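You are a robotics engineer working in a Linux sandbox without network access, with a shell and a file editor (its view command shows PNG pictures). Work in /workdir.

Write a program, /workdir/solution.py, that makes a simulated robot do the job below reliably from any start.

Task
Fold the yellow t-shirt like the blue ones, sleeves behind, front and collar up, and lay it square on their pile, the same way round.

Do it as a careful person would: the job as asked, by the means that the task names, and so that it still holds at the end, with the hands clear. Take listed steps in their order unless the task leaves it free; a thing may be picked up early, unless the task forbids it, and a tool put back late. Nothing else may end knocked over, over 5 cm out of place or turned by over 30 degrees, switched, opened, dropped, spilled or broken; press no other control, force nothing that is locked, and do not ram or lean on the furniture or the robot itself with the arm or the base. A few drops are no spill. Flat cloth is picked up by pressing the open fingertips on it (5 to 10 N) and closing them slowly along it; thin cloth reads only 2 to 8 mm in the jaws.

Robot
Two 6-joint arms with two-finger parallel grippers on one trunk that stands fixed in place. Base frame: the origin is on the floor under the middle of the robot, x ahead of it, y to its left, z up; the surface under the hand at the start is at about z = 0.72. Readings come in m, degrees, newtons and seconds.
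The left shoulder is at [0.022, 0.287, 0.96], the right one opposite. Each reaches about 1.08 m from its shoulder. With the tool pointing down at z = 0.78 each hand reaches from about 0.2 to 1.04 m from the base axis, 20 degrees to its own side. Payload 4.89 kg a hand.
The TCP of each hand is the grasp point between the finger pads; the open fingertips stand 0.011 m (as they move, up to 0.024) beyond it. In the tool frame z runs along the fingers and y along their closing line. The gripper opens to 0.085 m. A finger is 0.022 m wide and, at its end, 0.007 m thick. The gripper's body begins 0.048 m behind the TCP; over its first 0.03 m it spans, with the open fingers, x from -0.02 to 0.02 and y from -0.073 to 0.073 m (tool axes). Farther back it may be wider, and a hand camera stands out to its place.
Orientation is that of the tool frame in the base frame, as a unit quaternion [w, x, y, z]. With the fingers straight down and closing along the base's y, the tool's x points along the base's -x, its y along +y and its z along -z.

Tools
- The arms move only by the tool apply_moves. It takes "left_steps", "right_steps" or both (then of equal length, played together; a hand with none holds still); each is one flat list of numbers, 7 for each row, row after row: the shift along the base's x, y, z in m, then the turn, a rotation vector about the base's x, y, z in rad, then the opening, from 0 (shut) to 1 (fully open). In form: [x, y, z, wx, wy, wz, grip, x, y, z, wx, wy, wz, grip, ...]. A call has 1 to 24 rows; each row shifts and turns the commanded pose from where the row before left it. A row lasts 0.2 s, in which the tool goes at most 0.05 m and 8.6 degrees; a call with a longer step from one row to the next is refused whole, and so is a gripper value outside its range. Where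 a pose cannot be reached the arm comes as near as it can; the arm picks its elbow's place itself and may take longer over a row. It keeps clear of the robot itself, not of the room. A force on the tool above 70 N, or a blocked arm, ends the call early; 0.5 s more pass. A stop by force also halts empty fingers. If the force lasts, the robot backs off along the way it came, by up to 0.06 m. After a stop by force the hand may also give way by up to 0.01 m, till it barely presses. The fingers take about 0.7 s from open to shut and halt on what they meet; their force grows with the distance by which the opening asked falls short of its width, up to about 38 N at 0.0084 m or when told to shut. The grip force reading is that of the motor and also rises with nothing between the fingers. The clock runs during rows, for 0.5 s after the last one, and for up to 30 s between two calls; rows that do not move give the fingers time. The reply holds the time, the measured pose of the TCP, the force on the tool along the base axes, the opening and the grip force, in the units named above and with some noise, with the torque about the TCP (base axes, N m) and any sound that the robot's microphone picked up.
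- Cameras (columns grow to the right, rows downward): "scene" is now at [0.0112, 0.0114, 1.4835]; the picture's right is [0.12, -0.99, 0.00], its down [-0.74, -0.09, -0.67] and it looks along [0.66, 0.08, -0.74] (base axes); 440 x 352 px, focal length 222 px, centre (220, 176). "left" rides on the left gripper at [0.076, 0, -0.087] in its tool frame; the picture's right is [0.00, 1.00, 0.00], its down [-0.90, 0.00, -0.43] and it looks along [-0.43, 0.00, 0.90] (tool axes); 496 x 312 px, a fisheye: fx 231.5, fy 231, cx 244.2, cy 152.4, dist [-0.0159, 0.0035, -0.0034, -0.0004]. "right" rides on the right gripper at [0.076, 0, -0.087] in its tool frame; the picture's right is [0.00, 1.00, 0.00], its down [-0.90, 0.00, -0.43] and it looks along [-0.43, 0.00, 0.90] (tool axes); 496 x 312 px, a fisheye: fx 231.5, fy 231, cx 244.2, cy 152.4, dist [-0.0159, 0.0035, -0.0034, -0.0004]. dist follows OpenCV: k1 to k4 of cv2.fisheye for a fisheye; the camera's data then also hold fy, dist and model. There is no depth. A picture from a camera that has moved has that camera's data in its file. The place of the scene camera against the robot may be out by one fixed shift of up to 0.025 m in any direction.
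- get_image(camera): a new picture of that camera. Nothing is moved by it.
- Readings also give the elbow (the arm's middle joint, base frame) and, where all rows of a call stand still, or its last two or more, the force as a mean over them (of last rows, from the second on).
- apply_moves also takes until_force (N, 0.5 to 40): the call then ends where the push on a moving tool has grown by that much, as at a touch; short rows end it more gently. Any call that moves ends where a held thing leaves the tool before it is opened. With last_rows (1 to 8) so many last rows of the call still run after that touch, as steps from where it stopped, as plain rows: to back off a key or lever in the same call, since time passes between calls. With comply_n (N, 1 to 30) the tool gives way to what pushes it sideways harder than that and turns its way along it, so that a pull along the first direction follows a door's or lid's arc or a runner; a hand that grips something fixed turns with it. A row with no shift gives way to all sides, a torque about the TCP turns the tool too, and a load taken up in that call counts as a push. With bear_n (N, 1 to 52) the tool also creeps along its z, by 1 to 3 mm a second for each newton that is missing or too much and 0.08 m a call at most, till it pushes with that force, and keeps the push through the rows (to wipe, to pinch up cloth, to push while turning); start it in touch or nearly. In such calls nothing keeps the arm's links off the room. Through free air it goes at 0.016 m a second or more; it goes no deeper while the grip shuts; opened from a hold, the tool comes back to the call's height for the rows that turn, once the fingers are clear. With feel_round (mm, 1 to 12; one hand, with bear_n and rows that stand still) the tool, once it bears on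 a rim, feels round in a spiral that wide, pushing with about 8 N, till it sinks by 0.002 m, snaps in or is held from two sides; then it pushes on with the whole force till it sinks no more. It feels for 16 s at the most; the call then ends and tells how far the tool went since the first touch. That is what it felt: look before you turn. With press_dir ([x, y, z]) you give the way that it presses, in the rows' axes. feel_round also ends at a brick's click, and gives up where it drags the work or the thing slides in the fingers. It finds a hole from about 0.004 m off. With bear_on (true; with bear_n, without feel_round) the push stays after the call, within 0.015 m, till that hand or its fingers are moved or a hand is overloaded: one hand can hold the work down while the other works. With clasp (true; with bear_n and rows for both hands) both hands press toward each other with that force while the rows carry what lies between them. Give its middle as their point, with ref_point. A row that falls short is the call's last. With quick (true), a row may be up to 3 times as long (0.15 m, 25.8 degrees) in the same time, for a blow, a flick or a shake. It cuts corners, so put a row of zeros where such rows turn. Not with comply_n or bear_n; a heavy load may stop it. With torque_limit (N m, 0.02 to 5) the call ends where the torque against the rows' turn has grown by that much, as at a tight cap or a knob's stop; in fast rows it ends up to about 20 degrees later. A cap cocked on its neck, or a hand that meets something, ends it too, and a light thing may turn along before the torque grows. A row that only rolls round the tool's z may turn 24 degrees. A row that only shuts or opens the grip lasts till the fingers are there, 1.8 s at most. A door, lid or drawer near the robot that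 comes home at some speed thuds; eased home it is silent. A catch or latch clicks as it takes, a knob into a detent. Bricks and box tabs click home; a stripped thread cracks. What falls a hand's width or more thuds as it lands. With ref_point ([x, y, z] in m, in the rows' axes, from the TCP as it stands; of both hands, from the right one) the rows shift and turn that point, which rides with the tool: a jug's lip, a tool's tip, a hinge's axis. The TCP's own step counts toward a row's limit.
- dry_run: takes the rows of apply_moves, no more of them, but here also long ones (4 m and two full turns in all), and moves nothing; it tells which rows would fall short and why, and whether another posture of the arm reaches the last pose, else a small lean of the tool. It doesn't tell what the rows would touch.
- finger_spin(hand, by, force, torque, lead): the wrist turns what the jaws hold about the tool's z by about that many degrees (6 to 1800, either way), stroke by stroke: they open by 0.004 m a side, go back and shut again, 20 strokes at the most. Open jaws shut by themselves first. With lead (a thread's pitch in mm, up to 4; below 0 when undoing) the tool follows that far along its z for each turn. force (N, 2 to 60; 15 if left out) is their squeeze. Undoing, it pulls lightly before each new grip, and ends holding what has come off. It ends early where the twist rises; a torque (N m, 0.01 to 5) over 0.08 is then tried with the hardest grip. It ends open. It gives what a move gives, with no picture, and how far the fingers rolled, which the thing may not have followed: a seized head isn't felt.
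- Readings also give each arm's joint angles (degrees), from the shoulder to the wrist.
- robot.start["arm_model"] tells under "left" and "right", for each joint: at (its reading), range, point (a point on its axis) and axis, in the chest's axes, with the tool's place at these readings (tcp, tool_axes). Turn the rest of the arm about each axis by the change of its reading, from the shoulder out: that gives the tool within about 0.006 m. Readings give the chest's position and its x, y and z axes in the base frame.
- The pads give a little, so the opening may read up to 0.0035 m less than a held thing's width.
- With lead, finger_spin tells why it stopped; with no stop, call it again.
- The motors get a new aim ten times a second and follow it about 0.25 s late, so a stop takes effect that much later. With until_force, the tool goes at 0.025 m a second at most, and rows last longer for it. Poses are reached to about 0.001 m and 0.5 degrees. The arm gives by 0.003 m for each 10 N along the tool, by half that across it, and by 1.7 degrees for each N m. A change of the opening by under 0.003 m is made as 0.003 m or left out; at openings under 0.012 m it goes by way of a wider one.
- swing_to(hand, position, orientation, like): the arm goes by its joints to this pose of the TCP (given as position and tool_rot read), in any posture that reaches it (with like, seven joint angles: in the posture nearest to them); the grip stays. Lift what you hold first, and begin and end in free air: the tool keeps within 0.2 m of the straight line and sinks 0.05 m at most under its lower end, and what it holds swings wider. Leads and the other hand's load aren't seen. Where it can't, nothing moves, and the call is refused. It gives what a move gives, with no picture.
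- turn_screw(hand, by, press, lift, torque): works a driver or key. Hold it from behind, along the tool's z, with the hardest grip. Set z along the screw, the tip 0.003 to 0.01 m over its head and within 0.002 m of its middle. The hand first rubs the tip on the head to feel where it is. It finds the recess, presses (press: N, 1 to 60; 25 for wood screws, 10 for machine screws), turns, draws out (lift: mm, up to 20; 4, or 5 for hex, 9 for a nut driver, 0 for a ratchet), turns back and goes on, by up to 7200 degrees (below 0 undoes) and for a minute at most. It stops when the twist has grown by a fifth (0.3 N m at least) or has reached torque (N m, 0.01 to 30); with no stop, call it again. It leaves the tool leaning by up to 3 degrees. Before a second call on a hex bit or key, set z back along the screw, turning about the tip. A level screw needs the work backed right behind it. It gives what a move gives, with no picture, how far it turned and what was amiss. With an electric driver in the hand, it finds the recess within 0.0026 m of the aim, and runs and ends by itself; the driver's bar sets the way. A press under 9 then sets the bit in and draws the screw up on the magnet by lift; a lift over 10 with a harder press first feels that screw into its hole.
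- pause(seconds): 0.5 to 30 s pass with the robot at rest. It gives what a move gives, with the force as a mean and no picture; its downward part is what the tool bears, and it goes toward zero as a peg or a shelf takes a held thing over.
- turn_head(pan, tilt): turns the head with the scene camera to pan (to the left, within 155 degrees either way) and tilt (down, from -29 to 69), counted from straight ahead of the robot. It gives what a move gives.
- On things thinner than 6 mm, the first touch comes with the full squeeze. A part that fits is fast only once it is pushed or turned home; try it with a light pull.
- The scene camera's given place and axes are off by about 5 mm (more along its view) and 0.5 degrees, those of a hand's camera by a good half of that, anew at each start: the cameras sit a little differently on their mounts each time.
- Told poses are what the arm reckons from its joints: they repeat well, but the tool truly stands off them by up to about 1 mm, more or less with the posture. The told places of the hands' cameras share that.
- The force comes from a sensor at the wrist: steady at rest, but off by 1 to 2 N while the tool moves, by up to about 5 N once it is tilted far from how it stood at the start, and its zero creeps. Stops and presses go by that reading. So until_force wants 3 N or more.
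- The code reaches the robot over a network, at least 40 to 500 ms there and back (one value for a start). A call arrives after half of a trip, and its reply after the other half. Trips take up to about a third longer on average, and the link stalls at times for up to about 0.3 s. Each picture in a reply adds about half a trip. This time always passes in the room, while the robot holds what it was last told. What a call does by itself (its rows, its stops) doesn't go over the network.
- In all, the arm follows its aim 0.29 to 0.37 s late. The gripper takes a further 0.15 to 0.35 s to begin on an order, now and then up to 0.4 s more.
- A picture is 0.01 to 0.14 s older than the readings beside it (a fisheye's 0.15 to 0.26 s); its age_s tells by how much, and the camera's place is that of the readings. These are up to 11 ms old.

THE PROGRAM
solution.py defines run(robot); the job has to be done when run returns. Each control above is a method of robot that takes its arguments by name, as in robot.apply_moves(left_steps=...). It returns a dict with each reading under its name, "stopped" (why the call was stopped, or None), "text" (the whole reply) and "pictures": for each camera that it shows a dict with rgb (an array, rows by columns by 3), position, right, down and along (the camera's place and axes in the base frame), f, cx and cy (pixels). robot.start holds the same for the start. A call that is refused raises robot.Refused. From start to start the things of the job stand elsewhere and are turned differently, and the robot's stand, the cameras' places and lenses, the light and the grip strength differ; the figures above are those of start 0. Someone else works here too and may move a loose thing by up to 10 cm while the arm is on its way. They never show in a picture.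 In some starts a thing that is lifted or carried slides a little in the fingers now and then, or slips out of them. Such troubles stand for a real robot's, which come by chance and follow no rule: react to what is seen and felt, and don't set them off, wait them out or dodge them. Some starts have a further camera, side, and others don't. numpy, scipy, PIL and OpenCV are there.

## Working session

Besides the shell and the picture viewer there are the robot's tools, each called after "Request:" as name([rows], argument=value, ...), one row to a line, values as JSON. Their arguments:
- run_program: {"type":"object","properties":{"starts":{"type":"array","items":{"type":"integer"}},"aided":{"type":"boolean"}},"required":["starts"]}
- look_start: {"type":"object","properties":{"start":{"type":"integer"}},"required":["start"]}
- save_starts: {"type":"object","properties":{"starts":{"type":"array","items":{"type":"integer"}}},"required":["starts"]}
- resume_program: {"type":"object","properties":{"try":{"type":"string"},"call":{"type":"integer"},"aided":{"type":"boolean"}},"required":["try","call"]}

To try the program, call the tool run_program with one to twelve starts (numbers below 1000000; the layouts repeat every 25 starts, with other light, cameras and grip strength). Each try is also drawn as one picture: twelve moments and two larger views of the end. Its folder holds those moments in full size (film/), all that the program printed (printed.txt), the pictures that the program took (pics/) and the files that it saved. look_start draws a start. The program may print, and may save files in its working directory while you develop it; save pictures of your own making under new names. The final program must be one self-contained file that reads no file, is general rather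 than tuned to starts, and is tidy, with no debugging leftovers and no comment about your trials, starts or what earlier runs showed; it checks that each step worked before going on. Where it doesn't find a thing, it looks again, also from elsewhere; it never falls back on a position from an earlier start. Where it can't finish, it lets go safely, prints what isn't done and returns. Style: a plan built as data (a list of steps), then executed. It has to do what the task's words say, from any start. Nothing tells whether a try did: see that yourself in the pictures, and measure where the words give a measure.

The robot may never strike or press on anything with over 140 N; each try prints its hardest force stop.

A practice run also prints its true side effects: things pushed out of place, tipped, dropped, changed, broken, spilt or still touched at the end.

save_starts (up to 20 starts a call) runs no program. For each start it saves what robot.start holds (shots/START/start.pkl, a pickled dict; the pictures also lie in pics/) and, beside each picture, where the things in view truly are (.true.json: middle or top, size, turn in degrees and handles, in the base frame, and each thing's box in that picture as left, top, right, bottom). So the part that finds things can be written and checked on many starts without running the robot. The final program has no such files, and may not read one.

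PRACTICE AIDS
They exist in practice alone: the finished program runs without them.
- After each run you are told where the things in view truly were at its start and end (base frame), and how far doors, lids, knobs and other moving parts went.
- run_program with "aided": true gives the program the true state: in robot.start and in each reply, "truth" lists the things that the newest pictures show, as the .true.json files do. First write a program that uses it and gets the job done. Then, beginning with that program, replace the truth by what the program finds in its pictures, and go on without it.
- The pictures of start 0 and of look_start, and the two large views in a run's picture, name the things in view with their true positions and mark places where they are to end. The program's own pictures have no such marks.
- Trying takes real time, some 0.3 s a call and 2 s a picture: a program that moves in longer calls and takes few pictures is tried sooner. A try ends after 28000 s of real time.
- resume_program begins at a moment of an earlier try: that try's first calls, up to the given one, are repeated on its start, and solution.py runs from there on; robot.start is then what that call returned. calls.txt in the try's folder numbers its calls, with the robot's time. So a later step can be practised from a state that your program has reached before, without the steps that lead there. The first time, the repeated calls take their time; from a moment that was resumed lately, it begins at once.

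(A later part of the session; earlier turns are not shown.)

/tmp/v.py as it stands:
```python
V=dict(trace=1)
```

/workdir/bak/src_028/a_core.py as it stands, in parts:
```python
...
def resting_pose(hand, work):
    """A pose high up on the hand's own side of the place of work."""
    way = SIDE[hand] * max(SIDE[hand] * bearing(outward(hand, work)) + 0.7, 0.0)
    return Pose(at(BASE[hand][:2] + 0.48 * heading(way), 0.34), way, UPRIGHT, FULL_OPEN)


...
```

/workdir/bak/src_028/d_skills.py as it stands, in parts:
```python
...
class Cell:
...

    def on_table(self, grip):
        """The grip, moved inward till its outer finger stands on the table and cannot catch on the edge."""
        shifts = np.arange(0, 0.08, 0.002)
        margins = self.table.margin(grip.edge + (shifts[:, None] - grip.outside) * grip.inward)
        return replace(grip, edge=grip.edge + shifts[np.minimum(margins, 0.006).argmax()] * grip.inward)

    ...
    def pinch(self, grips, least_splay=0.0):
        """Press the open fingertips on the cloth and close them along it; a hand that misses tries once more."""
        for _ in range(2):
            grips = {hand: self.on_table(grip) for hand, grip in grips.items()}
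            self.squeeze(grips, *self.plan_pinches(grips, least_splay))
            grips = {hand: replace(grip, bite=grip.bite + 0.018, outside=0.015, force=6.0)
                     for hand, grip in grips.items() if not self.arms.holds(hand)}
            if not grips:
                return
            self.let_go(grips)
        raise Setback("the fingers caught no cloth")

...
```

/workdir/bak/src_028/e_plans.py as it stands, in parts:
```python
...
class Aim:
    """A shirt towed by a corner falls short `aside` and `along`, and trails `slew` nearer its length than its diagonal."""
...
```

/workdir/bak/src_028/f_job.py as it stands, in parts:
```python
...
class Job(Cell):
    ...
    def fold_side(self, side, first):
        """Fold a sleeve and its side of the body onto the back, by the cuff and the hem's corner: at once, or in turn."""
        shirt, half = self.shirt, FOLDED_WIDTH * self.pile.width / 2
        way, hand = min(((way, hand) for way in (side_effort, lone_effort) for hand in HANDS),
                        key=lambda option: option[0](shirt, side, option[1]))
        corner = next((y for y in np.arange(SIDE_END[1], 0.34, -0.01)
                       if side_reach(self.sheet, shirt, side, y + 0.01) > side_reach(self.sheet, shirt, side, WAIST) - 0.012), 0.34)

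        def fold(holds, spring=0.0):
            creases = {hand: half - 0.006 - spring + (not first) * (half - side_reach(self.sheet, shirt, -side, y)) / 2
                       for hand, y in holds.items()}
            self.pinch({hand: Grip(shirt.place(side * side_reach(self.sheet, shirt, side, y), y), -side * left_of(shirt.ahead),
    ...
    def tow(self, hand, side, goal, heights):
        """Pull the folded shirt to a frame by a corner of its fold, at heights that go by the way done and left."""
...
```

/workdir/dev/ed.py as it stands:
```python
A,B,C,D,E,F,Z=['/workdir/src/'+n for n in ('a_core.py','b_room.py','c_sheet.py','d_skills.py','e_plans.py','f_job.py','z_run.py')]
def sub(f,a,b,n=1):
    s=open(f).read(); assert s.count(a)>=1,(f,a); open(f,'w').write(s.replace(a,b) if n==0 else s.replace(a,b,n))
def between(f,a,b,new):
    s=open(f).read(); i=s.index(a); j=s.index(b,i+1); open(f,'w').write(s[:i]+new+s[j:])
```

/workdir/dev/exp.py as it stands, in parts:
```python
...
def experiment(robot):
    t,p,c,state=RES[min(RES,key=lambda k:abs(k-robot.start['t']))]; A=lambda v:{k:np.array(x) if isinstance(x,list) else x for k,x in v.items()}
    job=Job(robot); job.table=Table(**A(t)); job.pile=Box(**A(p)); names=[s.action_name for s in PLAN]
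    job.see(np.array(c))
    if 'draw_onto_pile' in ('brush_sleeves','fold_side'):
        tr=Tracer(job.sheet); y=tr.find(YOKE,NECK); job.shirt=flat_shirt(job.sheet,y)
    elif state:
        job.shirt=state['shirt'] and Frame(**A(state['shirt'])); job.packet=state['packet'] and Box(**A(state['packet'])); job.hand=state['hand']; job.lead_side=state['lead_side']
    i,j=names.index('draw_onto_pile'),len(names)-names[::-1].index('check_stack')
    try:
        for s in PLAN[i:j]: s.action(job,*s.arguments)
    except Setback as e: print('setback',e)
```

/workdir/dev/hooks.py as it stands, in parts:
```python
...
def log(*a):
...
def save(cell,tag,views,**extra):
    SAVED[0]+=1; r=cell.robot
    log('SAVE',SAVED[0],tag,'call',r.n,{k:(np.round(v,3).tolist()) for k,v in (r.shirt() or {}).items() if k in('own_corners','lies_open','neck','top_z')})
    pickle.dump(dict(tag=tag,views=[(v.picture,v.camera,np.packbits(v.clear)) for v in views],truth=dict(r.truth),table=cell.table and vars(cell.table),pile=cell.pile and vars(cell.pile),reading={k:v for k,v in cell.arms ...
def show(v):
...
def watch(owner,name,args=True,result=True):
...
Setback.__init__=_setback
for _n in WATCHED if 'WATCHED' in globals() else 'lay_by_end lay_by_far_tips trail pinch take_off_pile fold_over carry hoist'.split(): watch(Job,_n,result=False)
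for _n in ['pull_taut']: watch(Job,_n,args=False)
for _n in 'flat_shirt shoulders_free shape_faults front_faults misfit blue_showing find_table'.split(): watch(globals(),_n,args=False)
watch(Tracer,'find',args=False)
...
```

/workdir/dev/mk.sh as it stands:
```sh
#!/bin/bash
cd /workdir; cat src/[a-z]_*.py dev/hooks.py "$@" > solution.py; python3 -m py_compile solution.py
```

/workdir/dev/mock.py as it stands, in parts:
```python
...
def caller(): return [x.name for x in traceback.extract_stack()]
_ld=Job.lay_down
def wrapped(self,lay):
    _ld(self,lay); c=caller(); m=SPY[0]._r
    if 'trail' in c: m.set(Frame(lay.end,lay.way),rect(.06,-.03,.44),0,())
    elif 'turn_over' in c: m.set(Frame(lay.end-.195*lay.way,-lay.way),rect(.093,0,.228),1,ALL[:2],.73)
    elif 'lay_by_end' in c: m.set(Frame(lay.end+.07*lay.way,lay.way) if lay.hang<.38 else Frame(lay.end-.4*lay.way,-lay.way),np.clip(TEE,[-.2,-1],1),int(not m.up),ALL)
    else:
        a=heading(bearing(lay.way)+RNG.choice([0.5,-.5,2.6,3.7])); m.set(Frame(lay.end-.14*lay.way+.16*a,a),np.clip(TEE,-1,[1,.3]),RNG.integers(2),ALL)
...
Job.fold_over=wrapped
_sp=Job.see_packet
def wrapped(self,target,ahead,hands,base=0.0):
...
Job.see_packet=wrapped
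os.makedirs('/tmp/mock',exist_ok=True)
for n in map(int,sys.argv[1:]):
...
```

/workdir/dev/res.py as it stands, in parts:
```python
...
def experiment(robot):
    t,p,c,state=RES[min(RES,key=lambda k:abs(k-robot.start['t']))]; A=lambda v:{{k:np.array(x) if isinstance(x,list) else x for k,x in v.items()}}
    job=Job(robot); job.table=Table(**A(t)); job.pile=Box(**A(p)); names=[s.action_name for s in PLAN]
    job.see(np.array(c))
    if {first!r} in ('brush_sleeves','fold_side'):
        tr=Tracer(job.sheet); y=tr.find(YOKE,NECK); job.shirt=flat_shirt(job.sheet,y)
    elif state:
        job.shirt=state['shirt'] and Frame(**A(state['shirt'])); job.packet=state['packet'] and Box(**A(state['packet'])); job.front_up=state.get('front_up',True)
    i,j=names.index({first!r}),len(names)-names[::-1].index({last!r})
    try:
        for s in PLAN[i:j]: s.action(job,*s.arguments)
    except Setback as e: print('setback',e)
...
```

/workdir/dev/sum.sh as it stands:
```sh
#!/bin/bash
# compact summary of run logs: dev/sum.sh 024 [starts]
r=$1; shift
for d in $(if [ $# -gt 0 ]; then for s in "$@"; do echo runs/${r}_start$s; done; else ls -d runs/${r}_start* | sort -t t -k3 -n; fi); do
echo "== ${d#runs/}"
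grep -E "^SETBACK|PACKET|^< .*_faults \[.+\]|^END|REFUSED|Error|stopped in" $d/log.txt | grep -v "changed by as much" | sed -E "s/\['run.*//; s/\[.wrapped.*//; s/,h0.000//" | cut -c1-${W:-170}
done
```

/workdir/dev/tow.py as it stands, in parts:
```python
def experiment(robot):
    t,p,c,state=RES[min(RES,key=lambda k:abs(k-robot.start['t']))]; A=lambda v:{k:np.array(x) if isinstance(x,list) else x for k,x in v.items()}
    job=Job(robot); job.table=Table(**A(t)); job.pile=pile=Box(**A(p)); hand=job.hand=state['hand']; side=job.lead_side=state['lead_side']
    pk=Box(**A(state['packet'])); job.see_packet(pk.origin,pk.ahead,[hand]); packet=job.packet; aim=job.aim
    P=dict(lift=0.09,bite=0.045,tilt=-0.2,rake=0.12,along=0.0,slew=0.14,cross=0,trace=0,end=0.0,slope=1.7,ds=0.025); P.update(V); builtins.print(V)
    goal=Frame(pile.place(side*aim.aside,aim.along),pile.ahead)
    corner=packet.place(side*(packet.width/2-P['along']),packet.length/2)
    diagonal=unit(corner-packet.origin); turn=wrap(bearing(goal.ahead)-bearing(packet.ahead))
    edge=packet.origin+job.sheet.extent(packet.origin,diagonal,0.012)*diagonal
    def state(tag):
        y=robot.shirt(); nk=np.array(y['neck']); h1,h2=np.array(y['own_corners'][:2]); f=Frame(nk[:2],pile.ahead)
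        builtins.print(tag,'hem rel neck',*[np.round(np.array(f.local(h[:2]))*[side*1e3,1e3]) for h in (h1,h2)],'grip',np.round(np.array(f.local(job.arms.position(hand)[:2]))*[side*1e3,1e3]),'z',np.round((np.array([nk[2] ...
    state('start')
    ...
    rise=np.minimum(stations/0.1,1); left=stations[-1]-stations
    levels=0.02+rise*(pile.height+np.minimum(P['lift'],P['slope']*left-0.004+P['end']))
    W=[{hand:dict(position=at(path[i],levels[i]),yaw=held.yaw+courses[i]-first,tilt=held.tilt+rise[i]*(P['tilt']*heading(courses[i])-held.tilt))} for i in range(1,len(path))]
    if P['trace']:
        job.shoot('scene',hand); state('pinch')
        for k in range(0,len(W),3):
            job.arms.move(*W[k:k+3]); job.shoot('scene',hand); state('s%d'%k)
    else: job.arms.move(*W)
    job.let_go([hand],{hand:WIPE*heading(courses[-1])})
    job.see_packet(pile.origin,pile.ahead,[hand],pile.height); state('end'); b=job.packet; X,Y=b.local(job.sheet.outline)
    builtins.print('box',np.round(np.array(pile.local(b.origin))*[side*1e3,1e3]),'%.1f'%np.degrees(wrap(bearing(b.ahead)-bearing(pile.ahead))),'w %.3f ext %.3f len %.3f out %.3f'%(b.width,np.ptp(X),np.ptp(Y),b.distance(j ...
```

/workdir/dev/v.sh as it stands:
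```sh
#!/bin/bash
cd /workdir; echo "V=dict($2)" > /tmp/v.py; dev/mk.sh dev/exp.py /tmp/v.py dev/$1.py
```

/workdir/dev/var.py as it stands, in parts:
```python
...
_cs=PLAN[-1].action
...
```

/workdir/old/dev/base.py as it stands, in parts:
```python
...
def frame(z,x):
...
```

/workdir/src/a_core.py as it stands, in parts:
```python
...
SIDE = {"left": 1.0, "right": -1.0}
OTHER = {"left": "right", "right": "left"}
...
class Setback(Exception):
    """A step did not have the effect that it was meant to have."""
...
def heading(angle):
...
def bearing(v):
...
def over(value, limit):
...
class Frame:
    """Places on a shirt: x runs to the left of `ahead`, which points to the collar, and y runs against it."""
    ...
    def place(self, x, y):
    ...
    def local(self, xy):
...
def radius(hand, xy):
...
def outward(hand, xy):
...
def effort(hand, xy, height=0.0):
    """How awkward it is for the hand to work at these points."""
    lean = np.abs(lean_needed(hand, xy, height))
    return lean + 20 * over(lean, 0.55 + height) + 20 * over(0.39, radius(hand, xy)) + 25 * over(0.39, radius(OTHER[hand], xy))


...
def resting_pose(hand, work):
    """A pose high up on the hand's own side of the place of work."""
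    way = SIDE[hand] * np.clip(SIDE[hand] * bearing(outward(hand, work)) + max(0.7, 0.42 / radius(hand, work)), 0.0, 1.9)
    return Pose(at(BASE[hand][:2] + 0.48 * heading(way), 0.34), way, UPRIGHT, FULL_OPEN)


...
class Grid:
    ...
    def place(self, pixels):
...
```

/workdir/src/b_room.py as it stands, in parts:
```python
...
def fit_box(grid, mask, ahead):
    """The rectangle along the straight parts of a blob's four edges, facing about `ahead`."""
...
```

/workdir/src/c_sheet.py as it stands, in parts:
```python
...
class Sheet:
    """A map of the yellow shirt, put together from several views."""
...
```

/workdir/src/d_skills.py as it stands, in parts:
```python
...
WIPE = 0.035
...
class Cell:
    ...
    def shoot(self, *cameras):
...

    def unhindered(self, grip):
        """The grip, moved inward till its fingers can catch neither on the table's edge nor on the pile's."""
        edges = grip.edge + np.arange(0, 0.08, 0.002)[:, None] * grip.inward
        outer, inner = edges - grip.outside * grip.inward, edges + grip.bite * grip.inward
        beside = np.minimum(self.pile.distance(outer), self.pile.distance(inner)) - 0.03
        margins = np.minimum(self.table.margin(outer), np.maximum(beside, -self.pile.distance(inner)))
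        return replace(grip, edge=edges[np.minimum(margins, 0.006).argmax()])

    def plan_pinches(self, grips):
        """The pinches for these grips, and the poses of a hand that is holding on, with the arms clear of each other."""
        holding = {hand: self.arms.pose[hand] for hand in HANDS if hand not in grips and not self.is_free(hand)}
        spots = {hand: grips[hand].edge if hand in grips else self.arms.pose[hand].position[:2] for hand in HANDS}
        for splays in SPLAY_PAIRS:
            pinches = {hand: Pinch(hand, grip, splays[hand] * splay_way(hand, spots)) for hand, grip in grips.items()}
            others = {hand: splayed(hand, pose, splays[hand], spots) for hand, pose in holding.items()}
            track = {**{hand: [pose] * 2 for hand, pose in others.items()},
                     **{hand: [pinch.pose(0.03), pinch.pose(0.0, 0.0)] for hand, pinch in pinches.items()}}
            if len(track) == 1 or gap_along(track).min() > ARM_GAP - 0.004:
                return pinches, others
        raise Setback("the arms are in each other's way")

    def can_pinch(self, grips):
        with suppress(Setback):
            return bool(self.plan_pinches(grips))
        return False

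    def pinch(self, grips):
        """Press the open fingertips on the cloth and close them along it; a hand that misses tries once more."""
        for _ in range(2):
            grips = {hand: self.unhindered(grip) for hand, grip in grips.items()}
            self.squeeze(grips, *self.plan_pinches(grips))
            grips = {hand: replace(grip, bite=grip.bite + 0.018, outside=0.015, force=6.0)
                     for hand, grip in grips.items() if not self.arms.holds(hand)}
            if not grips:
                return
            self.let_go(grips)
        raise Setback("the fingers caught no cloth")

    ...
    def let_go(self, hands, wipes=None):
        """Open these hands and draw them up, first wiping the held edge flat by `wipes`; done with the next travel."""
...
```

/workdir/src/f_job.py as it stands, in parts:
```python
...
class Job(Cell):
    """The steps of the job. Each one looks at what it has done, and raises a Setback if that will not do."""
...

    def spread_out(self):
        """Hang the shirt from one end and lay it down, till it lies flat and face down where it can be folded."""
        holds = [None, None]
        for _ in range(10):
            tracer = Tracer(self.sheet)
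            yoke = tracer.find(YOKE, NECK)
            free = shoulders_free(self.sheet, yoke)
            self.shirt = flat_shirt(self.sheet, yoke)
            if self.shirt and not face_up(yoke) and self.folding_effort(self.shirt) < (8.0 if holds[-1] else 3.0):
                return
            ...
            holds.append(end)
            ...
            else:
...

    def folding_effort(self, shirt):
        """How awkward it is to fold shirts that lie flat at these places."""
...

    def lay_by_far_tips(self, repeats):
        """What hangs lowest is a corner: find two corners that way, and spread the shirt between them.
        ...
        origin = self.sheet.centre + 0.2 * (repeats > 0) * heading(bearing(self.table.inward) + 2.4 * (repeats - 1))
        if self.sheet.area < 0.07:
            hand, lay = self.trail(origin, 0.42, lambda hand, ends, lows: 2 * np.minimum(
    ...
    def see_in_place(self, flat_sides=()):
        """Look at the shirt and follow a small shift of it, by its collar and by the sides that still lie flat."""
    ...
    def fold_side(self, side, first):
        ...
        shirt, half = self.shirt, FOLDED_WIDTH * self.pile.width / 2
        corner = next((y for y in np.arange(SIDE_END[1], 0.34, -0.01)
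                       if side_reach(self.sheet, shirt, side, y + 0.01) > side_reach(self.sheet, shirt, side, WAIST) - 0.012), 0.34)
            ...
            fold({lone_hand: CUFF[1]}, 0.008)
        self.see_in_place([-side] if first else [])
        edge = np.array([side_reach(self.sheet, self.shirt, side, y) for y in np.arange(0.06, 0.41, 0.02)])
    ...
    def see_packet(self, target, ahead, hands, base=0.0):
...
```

Request:
run_program(starts=[0,1,3,7,9,10,11,13,16,19,20,21], aided=true)

```text
start 0: the program ran to its end; ended at 270 s after 119 calls; force stops 0; side effects: none; picture: runs/031_start0/film.png
truly, at the start (base frame, m): yellow t-shirt middle [0.673, -0.036, 0.745], its own corners (two of the hem, then the upper outer ends) [[0.608, -0.018, 0.722], [0.665, -0.06, 0.747], [0.674, 0.047, 0.721], [0.631, -0.104, 0.721]], the middle of its top edge [0.761, 0.014, 0.721], 21% lying open; folded blue t-shirt middle [0.777, -0.357, 0.751], turned -111.0 degrees; folded blue t-shirt middle [0.775, -0.349, 0.73], turned -114.0 degrees
truly, at the end (base frame, m): yellow t-shirt middle [0.715, 0.038, 0.724], its own corners (two of the hem, then the upper outer ends) [[0.494, -0.112, 0.722], [0.489, 0.204, 0.729], [0.788, 0.183, 0.721], [0.811, -0.185, 0.723]], the middle of its top edge [0.908, 0.038, 0.722], 91% lying open
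Could not see that it is neat: the shirt is not folded neatly: it is not square, its top is creased, its collar does not show in the middle.
time limit
t 270 calls 119

start 1: the program ran to its end; ended at 271 s after 110 calls; force stops 0; side effects: child tee is still touched; picture: runs/031_start1/film.png
truly, at the start (base frame, m): yellow t-shirt middle [0.612, 0.037, 0.745], its own corners (two of the hem, then the upper outer ends) [[0.546, 0.026, 0.722], [0.614, 0.012, 0.747], [0.579, 0.114, 0.721], [0.602, -0.042, 0.721]], the middle of its top edge [0.672, 0.119, 0.721], 21% lying open; folded blue t-shirt middle [0.639, -0.362, 0.751], turned -115.0 degrees; folded blue t-shirt middle [0.637, -0.353, 0.73], turned -118.0 degrees
truly, at the end (base frame, m): yellow t-shirt middle [0.49, 0.148, 0.986], its own corners (two of the hem, then the upper outer ends) [[0.53, 0.206, 0.92], [0.479, 0.407, 1.091], [0.454, 0.254, 0.795], [0.523, -0.101, 1.078]], the middle of its top edge [0.491, 0.019, 0.88], 24% lying open; folded blue t-shirt middle [0.639, -0.362, 0.751], turned -115.0 degrees
time limit
t 271 calls 110

start 3: the program ran to its end; ended at 271 s after 110 calls; force stops 0; side effects: none; picture: runs/031_start3/film.png
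truly, at the start (base frame, m): yellow t-shirt middle [0.8, -0.09, 0.745], its own corners (two of the hem, then the upper outer ends) [[0.735, -0.106, 0.722], [0.805, -0.114, 0.747], [0.761, -0.016, 0.721], [0.797, -0.17, 0.721]], the middle of its top edge [0.853, -0.003, 0.721], 21% lying open; folded blue t-shirt middle [0.873, -0.352, 0.751], turned -59.0 degrees; folded blue t-shirt middle [0.868, -0.353, 0.73], turned -62.0 degrees
truly, at the end (base frame, m): yellow t-shirt middle [0.834, 0.056, 0.726], its own corners (two of the hem, then the upper outer ends) [[0.749, 0.01, 0.729], [0.899, -0.2, 0.733], [0.645, -0.043, 0.722], [0.903, 0.297, 0.722]], the middle of its top edge [0.736, 0.193, 0.723], 59% lying open
Could not see that it is neat: the shirt is not folded neatly: it is not square, its top is creased, its collar does not show in the middle.
time limit
t 271 calls 110

start 7: the program ran to its end; ended at 270 s after 127 calls; force stops 0; side effects: child tee is still touched; picture: runs/031_start7/film.png
truly, at the start (base frame, m): yellow t-shirt middle [0.507, 0.344, 0.745], its own corners (two of the hem, then the upper outer ends) [[0.468, 0.29, 0.722], [0.527, 0.328, 0.747], [0.43, 0.375, 0.721], [0.556, 0.28, 0.721]], the middle of its top edge [0.493, 0.444, 0.721], 20% lying open
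truly, at the end (base frame, m): yellow t-shirt middle [0.743, 0.541, 0.748], its own corners (two of the hem, then the upper outer ends) [[0.745, 0.554, 0.721], [0.687, 0.492, 0.721], [0.719, 0.439, 0.742], [0.786, 0.57, 0.722]], the middle of its top edge [0.725, 0.485, 0.729], 19% lying open; folded blue t-shirt middle [0.897, 0.141, 0.73], turned -32.0 degrees; folded blue t-shirt middle [0.907, 0.136, 0.751], turned -30.0 degrees
Could not see that it is neat: the shirt is not folded neatly: its size is off, it is not square, its top is creased, its collar does not show in the middle.
Could not spread the shirt out: the left hand did not get where it was sent.
time limit
t 270 calls 127

start 9: the program ran to its end; ended at 258 s after 95 calls; force stops 0; side effects: none; picture: runs/031_start9/film.png
truly, at the start (base frame, m): yellow t-shirt middle [0.36, -0.562, 0.745], its own corners (two of the hem, then the upper outer ends) [[0.313, -0.514, 0.722], [0.341, -0.578, 0.747], [0.403, -0.491, 0.721], [0.289, -0.599, 0.721]], the middle of its top edge [0.461, -0.564, 0.721], 21% lying open
truly, at the end (base frame, m): yellow t-shirt middle [0.741, -0.334, 0.726], its own corners (two of the hem, then the upper outer ends) [[0.631, -0.473, 0.723], [0.516, -0.33, 0.733], [0.823, -0.33, 0.741], [0.899, -0.494, 0.727]], the middle of its top edge [0.912, -0.239, 0.722], 69% lying open
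Could not fold the first sleeve behind: the left hand did not get where it was sent.
Could not spread the shirt out: the left hand did not get where it was sent.
Could not spread the shirt out: the left hand did not get where it was sent.
Could not spread the shirt out: the left hand did not get where it was sent.
Could not spread the shirt out: the left hand did not get where it was sent.
Could not spread the shirt out: the left hand did not get where it was sent.
Could not spread the shirt out: the left hand did not get where it was sent.
Could not spread the shirt out: the left hand did not get where it was sent.
Could not spread the shirt out: the left hand did not get where it was sent.
Not done: spread the shirt out; fold the first sleeve behind; fold the second sleeve behind; fold the hem up; lay it front up on the pile; see that it is neat; see that it lies square.
t 258 calls 95

start 10: the program ran to its end; ended at 271 s after 109 calls; force stops 0; side effects: child tee is still touched; picture: runs/031_start10/film.png
truly, at the start (base frame, m): yellow t-shirt middle [0.612, 0.397, 0.745], its own corners (two of the hem, then the upper outer ends) [[0.573, 0.342, 0.722], [0.631, 0.381, 0.747], [0.534, 0.427, 0.721], [0.661, 0.334, 0.721]], the middle of its top edge [0.595, 0.497, 0.721], 21% lying open
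truly, at the end (base frame, m): yellow t-shirt middle [0.63, 0.466, 0.734], its own corners (two of the hem, then the upper outer ends) [[0.616, 0.601, 0.722], [0.683, 0.666, 0.721], [0.657, 0.342, 0.745], [0.575, 0.391, 0.721]], the middle of its top edge [0.631, 0.31, 0.729], 39% lying open
Could not see that it is neat: the shirt is not folded neatly: its size is off, it is not square, its collar does not show in the middle.
time limit
t 271 calls 109

start 11: the program ran to its end; ended at 272 s after 129 calls; force stops 0; side effects: child tee is still touched; picture: runs/031_start11/film.png
truly, at the start (base frame, m): yellow t-shirt middle [0.74, 0.071, 0.745], its own corners (two of the hem, then the upper outer ends) [[0.673, 0.082, 0.722], [0.734, 0.047, 0.747], [0.732, 0.154, 0.721], [0.705, -0.001, 0.721]], the middle of its top edge [0.822, 0.129, 0.721], 20% lying open; folded blue t-shirt middle [0.875, -0.227, 0.751], turned -66.0 degrees
truly, at the end (base frame, m): yellow t-shirt middle [0.761, 0.074, 0.736], its own corners (two of the hem, then the upper outer ends) [[0.749, 0.199, 0.722], [0.805, 0.149, 0.726], [0.784, 0.101, 0.742], [0.693, 0.232, 0.727]], the middle of its top edge [0.85, 0.119, 0.727], 32% lying open; folded blue t-shirt middle [0.872, -0.225, 0.73], turned -69.0 degrees; folded blue t-shirt middle [0.875, -0.227, 0.751], turned -67.0 degrees
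Could not see that it lies square: the shirt does not lie square on the pile.
Could not see that it is neat: the shirt is not folded neatly: its size is off.
time limit
t 272 calls 129

start 13: the program ran to its end; ended at 270 s after 118 calls; force stops 0; side effects: child tee is still touched; picture: runs/031_start13/film.png
truly, at the start (base frame, m): yellow t-shirt middle [0.69, -0.151, 0.745], its own corners (two of the hem, then the upper outer ends) [[0.624, -0.136, 0.722], [0.682, -0.175, 0.747], [0.688, -0.068, 0.721], [0.65, -0.221, 0.721]], the middle of its top edge [0.776, -0.098, 0.721], 21% lying open; folded blue t-shirt middle [0.716, -0.639, 0.751], turned -60.0 degrees; folded blue t-shirt middle [0.711, -0.641, 0.73], turned -62.0 degrees
truly, at the end (base frame, m): yellow t-shirt middle [0.754, -0.123, 0.735], its own corners (two of the hem, then the upper outer ends) [[0.695, -0.105, 0.725], [0.771, 0.003, 0.721], [0.637, -0.039, 0.721], [0.931, -0.298, 0.739]], the middle of its top edge [0.724, -0.174, 0.721], 42% lying open; folded blue t-shirt middle [0.716, -0.639, 0.751], turned -60.0 degrees; folded blue t-shirt middle [0.711, -0.641, 0.73], turned -62.0 degrees
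Could not see that it is neat: the shirt is not folded neatly: it is not square, its collar does not show in the middle.
time limit
t 270 calls 118

start 16: the program ran to its end; ended at 271 s after 117 calls; force stops 0; side effects: none; picture: runs/031_start16/film.png
truly, at the start (base frame, m): yellow t-shirt middle [0.429, -0.513, 0.745], its own corners (two of the hem, then the upper outer ends) [[0.366, -0.49, 0.722], [0.419, -0.536, 0.747], [0.437, -0.43, 0.721], [0.382, -0.577, 0.721]], the middle of its top edge [0.521, -0.471, 0.721], 21% lying open
truly, at the end (base frame, m): yellow t-shirt middle [0.473, -0.802, 0.738], its own corners (two of the hem, then the upper outer ends) [[0.538, -0.862, 0.722], [0.468, -0.87, 0.732], [0.509, -0.794, 0.739], [0.459, -0.823, 0.733]], the middle of its top edge [0.496, -0.917, 0.736], 25% lying open; folded blue t-shirt middle [0.142, -0.838, 0.751], turned -165.0 degrees
Could not see that it is neat: the shirt is not folded neatly: its size is off, its collar does not show in the middle.
time limit
t 271 calls 117

start 19: the program ran to its end; ended at 272 s after 117 calls; force stops 0; side effects: child tee is still touched; picture: runs/031_start19/film.png
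truly, at the start (base frame, m): yellow t-shirt middle [0.726, -0.189, 0.745], its own corners (two of the hem, then the upper outer ends) [[0.659, -0.198, 0.722], [0.727, -0.214, 0.747], [0.696, -0.112, 0.721], [0.713, -0.268, 0.721]], the middle of its top edge [0.789, -0.11, 0.721], 20% lying open; folded blue t-shirt middle [0.704, -0.576, 0.751], turned -114.0 degrees; folded blue t-shirt middle [0.702, -0.567, 0.73], turned -116.0 degrees
truly, at the end (base frame, m): yellow t-shirt middle [0.636, 0.005, 1.044], its own corners (two of the hem, then the upper outer ends) [[0.595, 0.006, 0.905], [0.669, 0.055, 0.999], [0.632, 0.03, 1.062], [0.645, -0.045, 0.875]], the middle of its top edge [0.695, 0.02, 0.978], 13% lying open
Could not see that it is neat: the shirt is not folded neatly: its collar does not show in the middle.
time limit
t 272 calls 117

start 20: the program ran to its end; ended at 272 s after 115 calls; force stops 0; side effects: none; picture: runs/031_start20/film.png
truly, at the start (base frame, m): yellow t-shirt middle [0.786, -0.217, 0.745], its own corners (two of the hem, then the upper outer ends) [[0.719, -0.219, 0.722], [0.785, -0.242, 0.747], [0.762, -0.137, 0.721], [0.766, -0.294, 0.721]], the middle of its top edge [0.855, -0.143, 0.721], 21% lying open; folded blue t-shirt middle [0.793, -0.619, 0.751], turned -103.0 degrees; folded blue t-shirt middle [0.791, -0.618, 0.73], turned -106.0 degrees
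truly, at the end (base frame, m): yellow t-shirt middle [0.792, -0.616, 0.782], its own corners (two of the hem, then the upper outer ends) [[0.893, -0.571, 0.768], [0.831, -0.653, 0.769], [0.831, -0.658, 0.78], [0.848, -0.641, 0.771]], the middle of its top edge [0.849, -0.654, 0.763], 25% lying open; folded blue t-shirt middle [0.793, -0.619, 0.751], turned -103.0 degrees; folded blue t-shirt middle [0.791, -0.618, 0.73], turned -106.0 degrees
Could not see that it is neat: the shirt is not folded neatly: its top is creased, its collar does not show in the middle.
time limit
t 272 calls 115

start 21: the program ran to its end; ended at 270 s after 120 calls; force stops 0; side effects: none; picture: runs/031_start21/film.png
truly, at the start (base frame, m): yellow t-shirt middle [0.849, -0.228, 0.745], its own corners (two of the hem, then the upper outer ends) [[0.783, -0.238, 0.722], [0.851, -0.253, 0.747], [0.816, -0.151, 0.721], [0.839, -0.307, 0.721]], the middle of its top edge [0.909, -0.146, 0.721], 21% lying open; folded blue t-shirt middle [0.799, -0.661, 0.751], turned -113.0 degrees; folded blue t-shirt middle [0.797, -0.652, 0.73], turned -115.0 degrees
truly, at the end (base frame, m): yellow t-shirt middle [0.794, -0.655, 0.78], its own corners (two of the hem, then the upper outer ends) [[0.888, -0.635, 0.781], [0.849, -0.665, 0.772], [0.846, -0.68, 0.79], [0.84, -0.703, 0.766]], the middle of its top edge [0.886, -0.723, 0.782], 28% lying open; folded blue t-shirt middle [0.799, -0.661, 0.751], turned -113.0 degrees; folded blue t-shirt middle [0.797, -0.652, 0.73], turned -115.0 degrees
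Could not see that it lies square: the shirt does not lie square on the pile.
Could not see that it lies square: the shirt does not lie square on the pile.
time limit
t 270 calls 120
```

```bash
cd /workdir; rm -f pics/a.png; dev/sum.sh 031 | grep -v "did not get" | cut -c1-110 | grep -E "==|PACKET" | tr '\n' ' ' | sed 's/==/\n/g; s/  */ /g; s/PACKET//g'; L=""; for s in 0 3 11 13 19 20 21 7; do L="$L $(ls runs/031_start$s/v*fold_hem.pkl | head -1) $(ls runs/031_start$s/v*carry.pkl | head -1)"; done; BARE=1 H=90 python dev/sheets.py 6 250 $L runs/031_start21/v*carry.pkl
```

```text
 031_start0  B([0.602 0.032],177.6,0.182x0.222)  B([ 0.792 -0.368],-16.6,0.200x0.239)  B([ 0.792 -0.368],-16.3,0.203x0.243)  B([0.645 0.021],-3.5,0.190x0.253) 
 031_start1 
 031_start3  B([0.687 0.026],178.4,0.192x0.215)  B([ 0.895 -0.338],-12.2,0.193x0.212)  B([ 0.898 -0.337],71.2,0.198x0.216)  B([ 0.731 -0.042],22.4,0.161x0.260) 
 031_start7  B([0.732 0.338],-6.9,0.181x0.244)  B([0.898 0.144],67.7,0.203x0.271)  B([0.899 0.141],68.1,0.206x0.276)  B([0.642 0.363],-42.7,0.182x0.269) 
 031_start9 
 031_start10  B([0.743 0.337],-7.4,0.181x0.245)  B([0.882 0.119],49.3,0.165x0.261)  B([0.881 0.116],50.0,0.169x0.263)  B([0.692 0.408],-31.4,0.187x0.265) 
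 031_start11  B([0.688 0.198],166.0,0.171x0.218)  B([0.728 0.201],-25.2,0.159x0.210)  B([ 0.882 -0.242],13.7,0.167x0.210)  B([ 0.883 -0.242],14.2,0.171x0.215)  B([0.714 0.075],-14.9,0.169x0.213)  B([ 0.883 -0.233],15.4,0.161x0.220)  B([ 0.883 -0.232],15.5,0.165x0.224)  B([0.706 0.084],-7.1,0.165x0.208) 
 031_start13  B([ 0.582 -0.023],-176.3,0.176x0.221)  B([ 0.72 -0.642],37.3,0.186x0.233)  B([ 0.72 -0.643],37.5,0.189x0.236)  B([ 0.623 -0.288],-27.3,0.195x0.248) 
 031_start16  B([ 0.625 -0.35 ],-151.4,0.178x0.217)  B([ 0.141 -0.83 ],-71.9,0.166x0.220)  B([ 0.139 -0.832],-71.7,0.171x0.223) 
 031_start19  B([ 0.587 -0.036],179.3,0.177x0.222)  B([ 0.711 -0.576],-27.9,0.176x0.234)  B([ 0.711 -0.577],-27.9,0.179x0.238)  B([ 0.745 -0.204],-25.0,0.183x0.237) 
 031_start20  B([ 0.656 -0.037],-175.5,0.177x0.214)  B([ 0.799 -0.618],-14.1,0.173x0.233)  B([ 0.799 -0.619],-15.6,0.178x0.235) 
 031_start21  B([0.675 0.004],-180.0,0.171x0.212)  B([ 0.798 -0.659],-18.4,0.165x0.227)  B([ 0.799 -0.66 ],-18.6,0.167x0.232)  B([ 0.778 -0.284],-39.7,0.176x0.227)  B([ 0.792 -0.668],-30.3,0.176x0.224)  B([ 0.794 -0.669],-29.8,0.178x0.226)  B([ 0.776 -0.28 ],-34.9,0.184x0.225) 
```

View /workdir/pics/a.png

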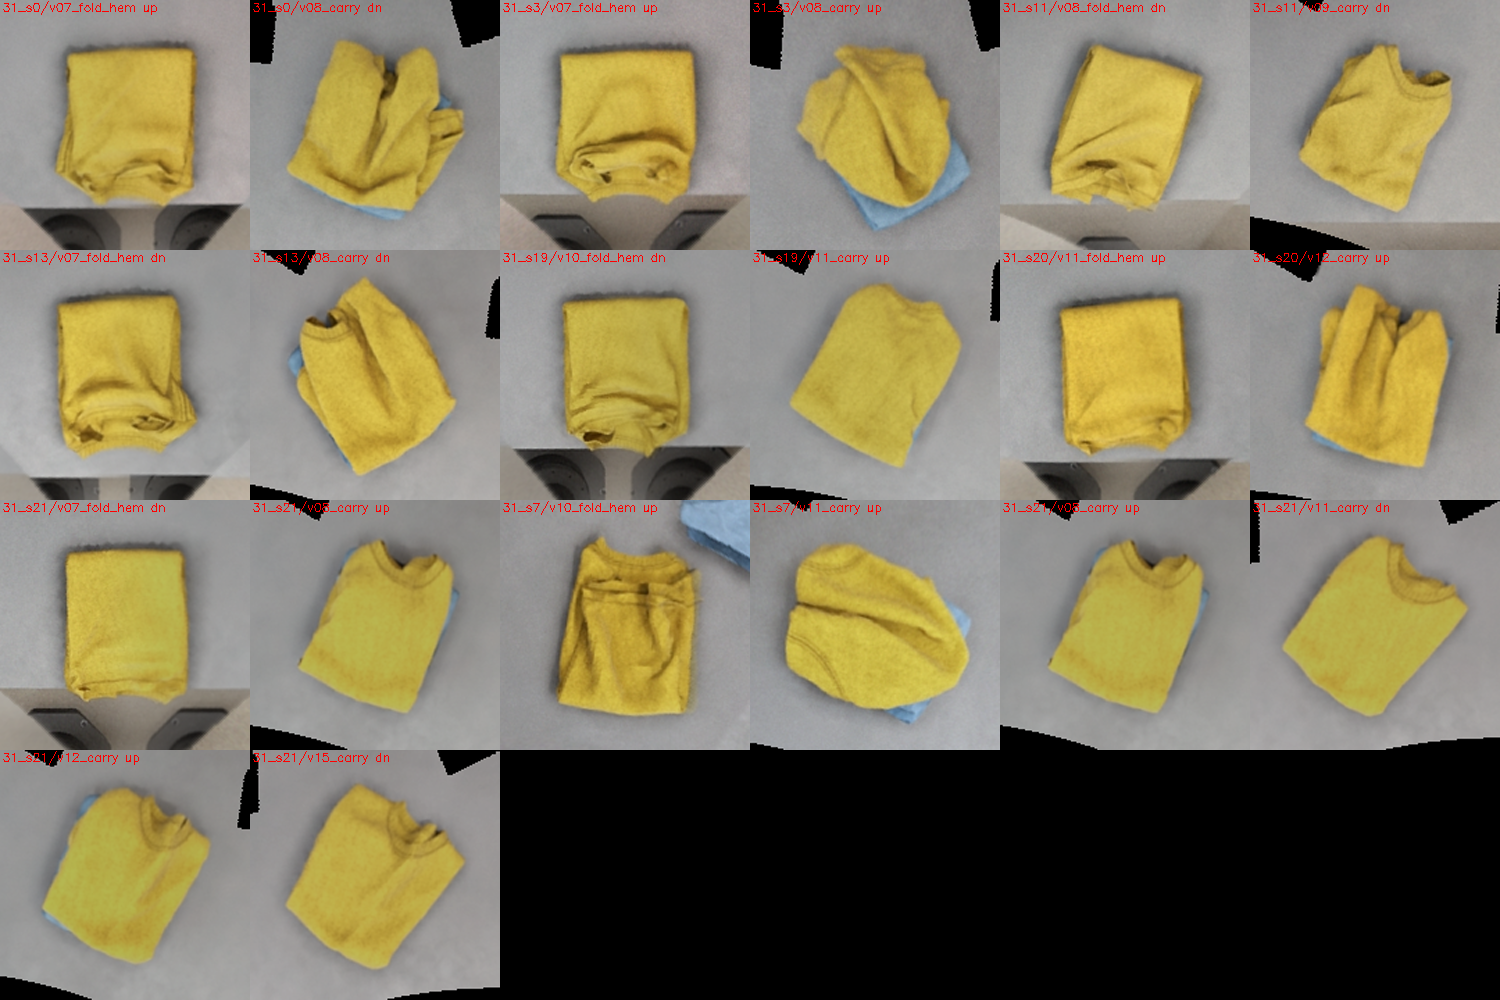

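```bash
cd /workdir && cp -r src bak/src_031 && cp bak/src_028/* src/ && cat > /tmp/e2.py <<'E'
exec(open('/workdir/dev/ed.py').read())
def piece(f,a,b):
    s=open('/workdir/bak/src_031/'+f.split('/')[-1]).read(); i=s.index(a); return s[i:s.index(b,i+1)]
between(D,'    def on_table(self, grip):','    def plan_pinches',piece(D,'    def unhindered','    def plan_pinches'))
sub(D,'self.on_table(grip)','self.unhindered(grip)')
sub(D,'''        raise Setback("the arms are in each other's way")
''','''        raise Setback("the arms are in each other's way")

    def can_pinch(self, grips):
        with suppress(Setback):
            return bool(self.plan_pinches(grips, 0.0))
        return False
''')
between(F,'''        way, hand = min(((way, hand) for way in (side_effort''','''        self.see_in_place([-side] if first else [])''',piece(F,'        corner = next((y for y','        self.see_in_place([-side]'))
between(F,'    def spread_out','    def folding_effort',piece(F,'    def spread_out','    def folding_effort'))
between(F,'    def lay_by_far_tips','        if self.sheet.area < 0.07',piece(F,'    def lay_by_far_tips','        if self.sheet.area < 0.07'))
sub(A,"20 * over(0.39, radius(hand, xy))","20 * over(0.39, radius(hand, xy)) + 25 * over(0.39, radius(OTHER[hand], xy))")
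sub(A,"way = SIDE[hand] * max(SIDE[hand] * bearing(outward(hand, work)) + 0.7, 0.0)","way = SIDE[hand] * np.clip(SIDE[hand] * bearing(outward(hand, work)) + max(0.7, 0.42 / radius(hand, work)), 0.0, 1.9)")
H='/workdir/dev/hooks.py'
sub(H,",front_up=cell.front_up)",",hand=cell.hand,lead_side=cell.lead_side and int(cell.lead_side))")
sub(H,"take_off_pile fold_over carry hoist","draw_off_pile fold_over slide hoist")
sub(H,"for _n in ['pull_taut']","""_cs=Aim.corrected
def wrapped(*a): out=_cs(*a); log('AIM',out); return out
Aim.corrected=wrapped
watch(globals(),'plan_retreat',args=False)
for _n in ['pull_taut']""")
sub(H,"shape_faults front_faults misfit blue_showing find_table","faults find_table plan_approach")
sub('/workdir/dev/res.py',"job.front_up=state.get('front_up',True)","job.hand=state['hand']; job.lead_side=state['lead_side']")
sub('/workdir/dev/sum.sh','^< .*_faults','^< .*faults')
M='/workdir/dev/mock.py'
sub(M,"def wrapped(self,lay):\n    _ld(self,lay)","def wrapped(self,lay,low=0.012):\n    _ld(self,lay,low)")
between(M,"_sp=Job.see_packet","os.makedirs('/tmp/mock'","""_sl=Job.slide
def wrapped(self,hand,spot,stops):
    _sl(self,hand,spot,stops); m=SPY[0]._r; x,y=m.frame.local(spot); end,turn=stops[-1]; f=Frame(end,heading(bearing(m.frame.ahead)+turn)); m.frame=Frame(f.place(-x,-y),f.ahead)
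Job.slide=wrapped
_tow=Job.tow
def wrapped(self,hand,side,goal,heights):
    _tow(self,hand,side,goal,heights); m=SPY[0]._r; on='draw_onto_pile' in caller(); m.n=getattr(m,'n',0)+1
    a=heading(bearing(goal.ahead)+0.2*(m.n==1)); m.frame=Frame(goal.origin+.108*a,a); m.z=.772 if on else .73
Job.tow=wrapped
""")
T='/workdir/dev/tow.py'
sub(T,"ds=0.025)","wipe=WIPE,up=0.004,open=0.03)")
sub(T,"job.let_go([hand],{hand:WIPE*heading(courses[-1])})","""job.shoot(hand); state('held'); job.let_go([hand],{hand:P['wipe']*heading(courses[-1])})
    job.pending[2][hand]['position'][2]+=P['up']-0.004; job.pending[0][hand]['opening']=P['open']""")
sub(T,"job.see_packet(pk.origin,pk.ahead,[hand]); packet","job.sheet=Sheet(job.shoot(hand),pk.origin,job.table,0.008); job.packet=pk; packet")
E
python /tmp/e2.py; dev/v.sh tow "lift=0.045, end=0.006"; grep -n -B12 -A8 -m1 "SETBACK" runs/031_start9/log.txt | cut -c1-260
```

```text
149-< find M([ 0.92  -0.246],20,s0.74 colla0.86 back 0.68 front0.05 shoul0.79 shoul0.88 armho0.76 armho0.41)
150-< shoulders_free True
151-< flat_shirt F([ 0.921 -0.247],18.3)
152-> [80 227s] fold_side 1 True 
153-> [80 227s] pinch {right:Grip(edge=[ 0.728 -0.078] inward=[ 0.313 -0.95 ] bite=0.026 rake=0.070 top=0.015 outside=0.012 turn=0.000 force=4.500 stiffness=1.000) left:Grip(edge=[ 0.502 -0.239] inward=[ 0.313 -0.95 ] bite=0.020 rake=0.070 top=0.015 outside=0.
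154-  81 232.2 fold/pinch/squeeze/travel/travel l[ 0.501 -0.241  0.761] F[-0.1 -0.3  0.8] o31.9 r[ 0.736 -0.083  0.762] F[0.2 0.7 0.4] o37.6  stops so far: 1
155-  82 234.1 fold_side/fold/pinch/squeeze r[ 0.736 -0.083  0.747] F[0.3 0.4 1.3] o37.6 stopped in row 2 (right hand): the force on the tool changed by as much as was asked; the  stops so far: 1
156-  83 236.1 fold_side/fold/pinch/squeeze l[ 0.501 -0.24   0.746] F[-0.3  0.7  1.5] o31.9 stopped in row 2 (left hand): the force on the tool changed by as much as was asked; the c stops so far: 1
157-  84 238.2 fold_side/fold/pinch/squeeze l[ 0.505 -0.256  0.745] F[-0.2  1.8  6.4] o2.7 r[ 0.739 -0.101  0.747] F[0.  1.8 5.9] o3.4  stops so far: 1
158-> [84 238s] fold_over {right:Throw(target=[ 0.803 -0.312] height=0.012 wipe=0.035) left:Throw(target=[ 0.529 -0.322] height=0.012 wipe=0.015)} 0.220 
159-  85 241.1 fold_side/fold/fold_over l[ 0.526 -0.325  0.754] F[-0.4 -0.3  0.6] o2.7 r[ 0.81  -0.319  0.751] F[-0.6 -0.5  1.4] o3.4  stops so far: 1
160-  86 243.0 see_in_place/see/look/travel/travel l[ 0.53  -0.34   0.782] F[-1.7  0.2  0.5] o29.6 r[ 0.824 -0.357  0.795] F[-0.8  0.   1. ] o29.6  left hand out of reach, approached as far as the arm can: row 4 (row 4: the arm would meet the other arm; short 
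161:SETBACK ('the left hand did not get where it was sent',) ['see:998', 'look:990', 'travel:965', 'travel:412', 'move:359']
162-PRINT Could not fold the first sleeve behind: the left hand did not get where it was sent.
163-  87 244.8 _run_code/recover/release_all l[ 0.53  -0.34   0.794] F[-0.8  0.2  0.2] o29.6 r[ 0.824 -0.357  0.833] F[-0.9  0.2  1.5] o29.6  left hand out of reach, approached as far as the arm can: row 4 (row 4: the arm would meet the other arm; short by 0.0
164-SETBACK ('the left hand did not get where it was sent',) ['run:1768', 'run:1675', 'recover:1383', 'release_all:1097', 'move:359']
165-PRINT Could not spread the shirt out: the left hand did not get where it was sent.
166-  88 246.7 _run_code/recover/release_all l[ 0.531 -0.34   0.808] F[-0.9  0.1  1. ] o29.6 r[ 0.825 -0.357  0.873] F[-1.3 -0.2  0.9] o29.6  left hand out of reach, approached as far as the arm can: row 4 (row 4: the arm would meet the other arm; short by 0.0
167-SETBACK ('the left hand did not get where it was sent',) ['run:1768', 'run:1675', 'recover:1383', 'release_all:1097', 'move:359']
168-PRINT Could not spread the shirt out: the left hand did not get where it was sent.
169-  89 248.5 _run_code/recover/release_all l[ 0.53  -0.34   0.818] F[-0.4 -0.1  0.3] o29.6 r[ 0.825 -0.357  0.912] F[-0.7 -0.6  1. ] o29.6  left hand out of reach, approached as far as the arm can: row 4 (row 4: the arm would meet the other arm; short by 0.0
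```

Request:
resume_program(try="028_start22", call=79, aided=true)

```text
start 22: the program ran to its end; ended at 212 s after 7 calls; force stops 0; side effects: none; picture: runs/032_start22/film.png
truly, at the start (base frame, m): yellow t-shirt middle [0.714, -0.09, 0.745], its own corners (two of the hem, then the upper outer ends) [[0.649, -0.072, 0.722], [0.705, -0.114, 0.747], [0.715, -0.007, 0.721], [0.671, -0.158, 0.721]], the middle of its top edge [0.802, -0.041, 0.721], 21% lying open; folded blue t-shirt middle [0.842, -0.456, 0.751], turned -78.0 degrees; folded blue t-shirt middle [0.841, -0.447, 0.73], turned -80.0 degrees
truly, at the end (base frame, m): yellow t-shirt middle [0.972, -0.189, 0.732], its own corners (two of the hem, then the upper outer ends) [[1.057, -0.128, 0.722], [1.064, -0.217, 0.722], [0.993, -0.147, 0.732], [1.017, -0.233, 0.73]], the middle of its top edge [1.084, -0.156, 0.722], 27% lying open
{'lift': 0.045, 'end': 0.006}
start hem rel neck [-33.  21.] [55. 32.] grip [ 17. 191.] z [2. 2. 2.]
Traceback (most recent call last):
  File "solution.py", line 1880, in run
    try: (globals().get('experiment') or _run)(spy)
         ~~~~~~~~~~~~~~~~~~~~~~~~~~~~~~~~~~~~~^^^^^
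  File "solution.py", line 1915, in experiment
    else: job.pinch({hand:Grip(edge,-diagonal,P['bite'],rake=P['rake'],top=0.03,turn=turn)})
          ~~~~~~~~~^^^^^^^^^^^^^^^^^^^^^^^^^^^^^^^^^^^^^^^^^^^^^^^^^^^^^^^^^^^^^^^^^^^^^^^^^
  File "solution.py", line 1841, in wrapped
    out=f(*a,**k)
  File "solution.py", line 1049, in pinch
    raise Setback("the fingers caught no cloth")
<run_path>.Setback: the fingers caught no cloth

t 212 calls 7
```

```bash
cd /workdir && cut -c1-250 runs/032_start22/log.txt | head -12; sed -n '160p;163p' runs/031_start9/log.txt | cut -c150-500; grep -n -B3 -m1 "SETBACK.*did not get" runs/031_start7/log.txt | cut -c1-420; grep -n "stopped in\|stop" runs/031_start9/log.txt | grep -v "changed by as much" | head -2 | cut -c1-400
```

```text
  1 pic right
> [1 197s] pinch {right:Grip(edge=[0.693 0.019] inward=[0.694 0.72 ] bite=0.045 rake=0.120 top=0.030 outside=0.012 turn=0.095 force=4.500)} 
  2 200.2 experiment/pinch/squeeze/travel/travel l[0.536 0.484 1.085] F[-0.3 -0.1  0.5] o85.1 r[0.703 0.029 0.773] F[ 0.1  0.2 -0.2] o57.3 
  3 202.9 experiment/pinch/squeeze r[0.704 0.029 0.743] F[0.2 0.  0.6] o57.3 stopped in row 2 (right hand): the force on the tool changed by as much as was asked; the 
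  4 204.9 experiment/pinch/squeeze r[0.722 0.049 0.744] F[-2.2 -3.3  5.2] o0.0 
  5 207.8 experiment/pinch/squeeze/travel/travel l[0.535 0.485 1.085] F[-0.2  0.   0.3] o85.1 r[0.71  0.035 0.767] F[-0.1  0.2  0.3] o78.0 
  6 210.2 experiment/pinch/squeeze r[0.709 0.035 0.739] F[0.5 0.3 1.6] o78.0 stopped in row 2 (right hand): the force on the tool changed by as much as was asked; the 
  7 212.2 experiment/pinch/squeeze r[0.734 0.062 0.744] F[-2.5 -2.8  6.2] o0.0 
SETBACK ('the fingers caught no cloth',) ['<module>:74', 'run:1880', 'experiment:1915', 'wrapped:1841', 'pinch:1049']
Traceback (most recent call last):
  File "solution.py", line 1880, in run
    try: (globals().get('experiment') or _run)(spy)
hand out of reach, approached as far as the arm can: row 4 (row 4: the arm would meet the other arm; short by 0.013 m and 1.0 degrees) stops so far: 1
ut of reach, approached as far as the arm can: row 4 (row 4: the arm would meet the other arm; short by 0.028 m and 1.0 degrees) stops so far: 1
228-  118 251.8 lay_by_far_tips/trail/pinch/squeeze l[0.66  0.234 0.749] F[ 0.4 -4.  12. ] o4.8 
229-> [118 252s] hoist Lay(end=[0.562 0.163] way=[-0.407 -0.914] run=0.470 hang=0.420 offsets={left:0.000} splay=0.000 cost=0.001) 
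230-  119 256.2 lay_by_far_tips/trail/hoist l[0.737 0.554 1.202] F[ 0.8 -0.3 -0.2] o4.8 r[ 0.54  -0.419  1.085] F[-1.2 -0.7 -0.3] o85.3 stopped in row 18 (left hand): the arm was blocked (hand on something outside); the comman the left wrist leant on something, up to 205 N stops so far: 1
231:SETBACK ('the left hand did not get where it was sent',) ['wrapped:1733', 'trail:1467', 'wrapped:1733', 'hoist:1190', 'move:359']
67:  35 99.2 lay_by_far_tips/trail/hoist l[0.539 0.465 1.085] F[-0.1  0.6  0.3] o85.1 r[ 0.765 -0.594  1.199] F[0.3 0.5 0. ] o3.4 stopped in row 19 (right hand): the arm was blocked; the commanded pose is now the measure the right wrist leant on something, up to 36 N stops so far: 1
68:  36 104.0 spread_out/lay_by_far_tips/trail/lay_down r[ 0.865 -0.13   0.755] F[ 1.2  0.4 -0.1] o3.4  stops so far: 1
```

```bash
cd /workdir && python - <<'E'
exec(open('/workdir/dev/ed.py').read())
T='/workdir/dev/tow.py'
sub(T,"job.sheet=Sheet(job.shoot(hand),pk.origin,job.table,0.008); job.packet=pk; packet","job.sheet=Sheet(job.shoot(hand),np.array(c),job.table,0.008); b=fit_box(job.sheet.grid,job.sheet.mask,pile.ahead); y=b.local(job.sheet.outline)[1]; job.packet=replace(b,origin=b.place(0,(y.min()+y.max())/2),length=np.ptp(y)); packet")
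E
dev/v.sh tow "lift=0.045, end=0.006"; rm -f pics/a.png; grep -h -o "the [a-z]* [a-z]* leant on[^,]*, up to [0-9]* N" runs/0*/log.txt | sort | uniq -c; grep -l "leant on" runs/0*/log.txt; python dev/mont.py 4 400 320 $(for s in 7 9 0 3 11 13 16 21; do ls runs/031_start$s/film/* | sed -n 2p; done)
```

```text
      1 the left wrist leant on something, up to 13 N
      1 the left wrist leant on something, up to 14 N
      1 the left wrist leant on something, up to 205 N
      1 the right wrist leant on something, up to 36 N
runs/024_start10/log.txt
runs/031_start7/log.txt
runs/031_start9/log.txt
```

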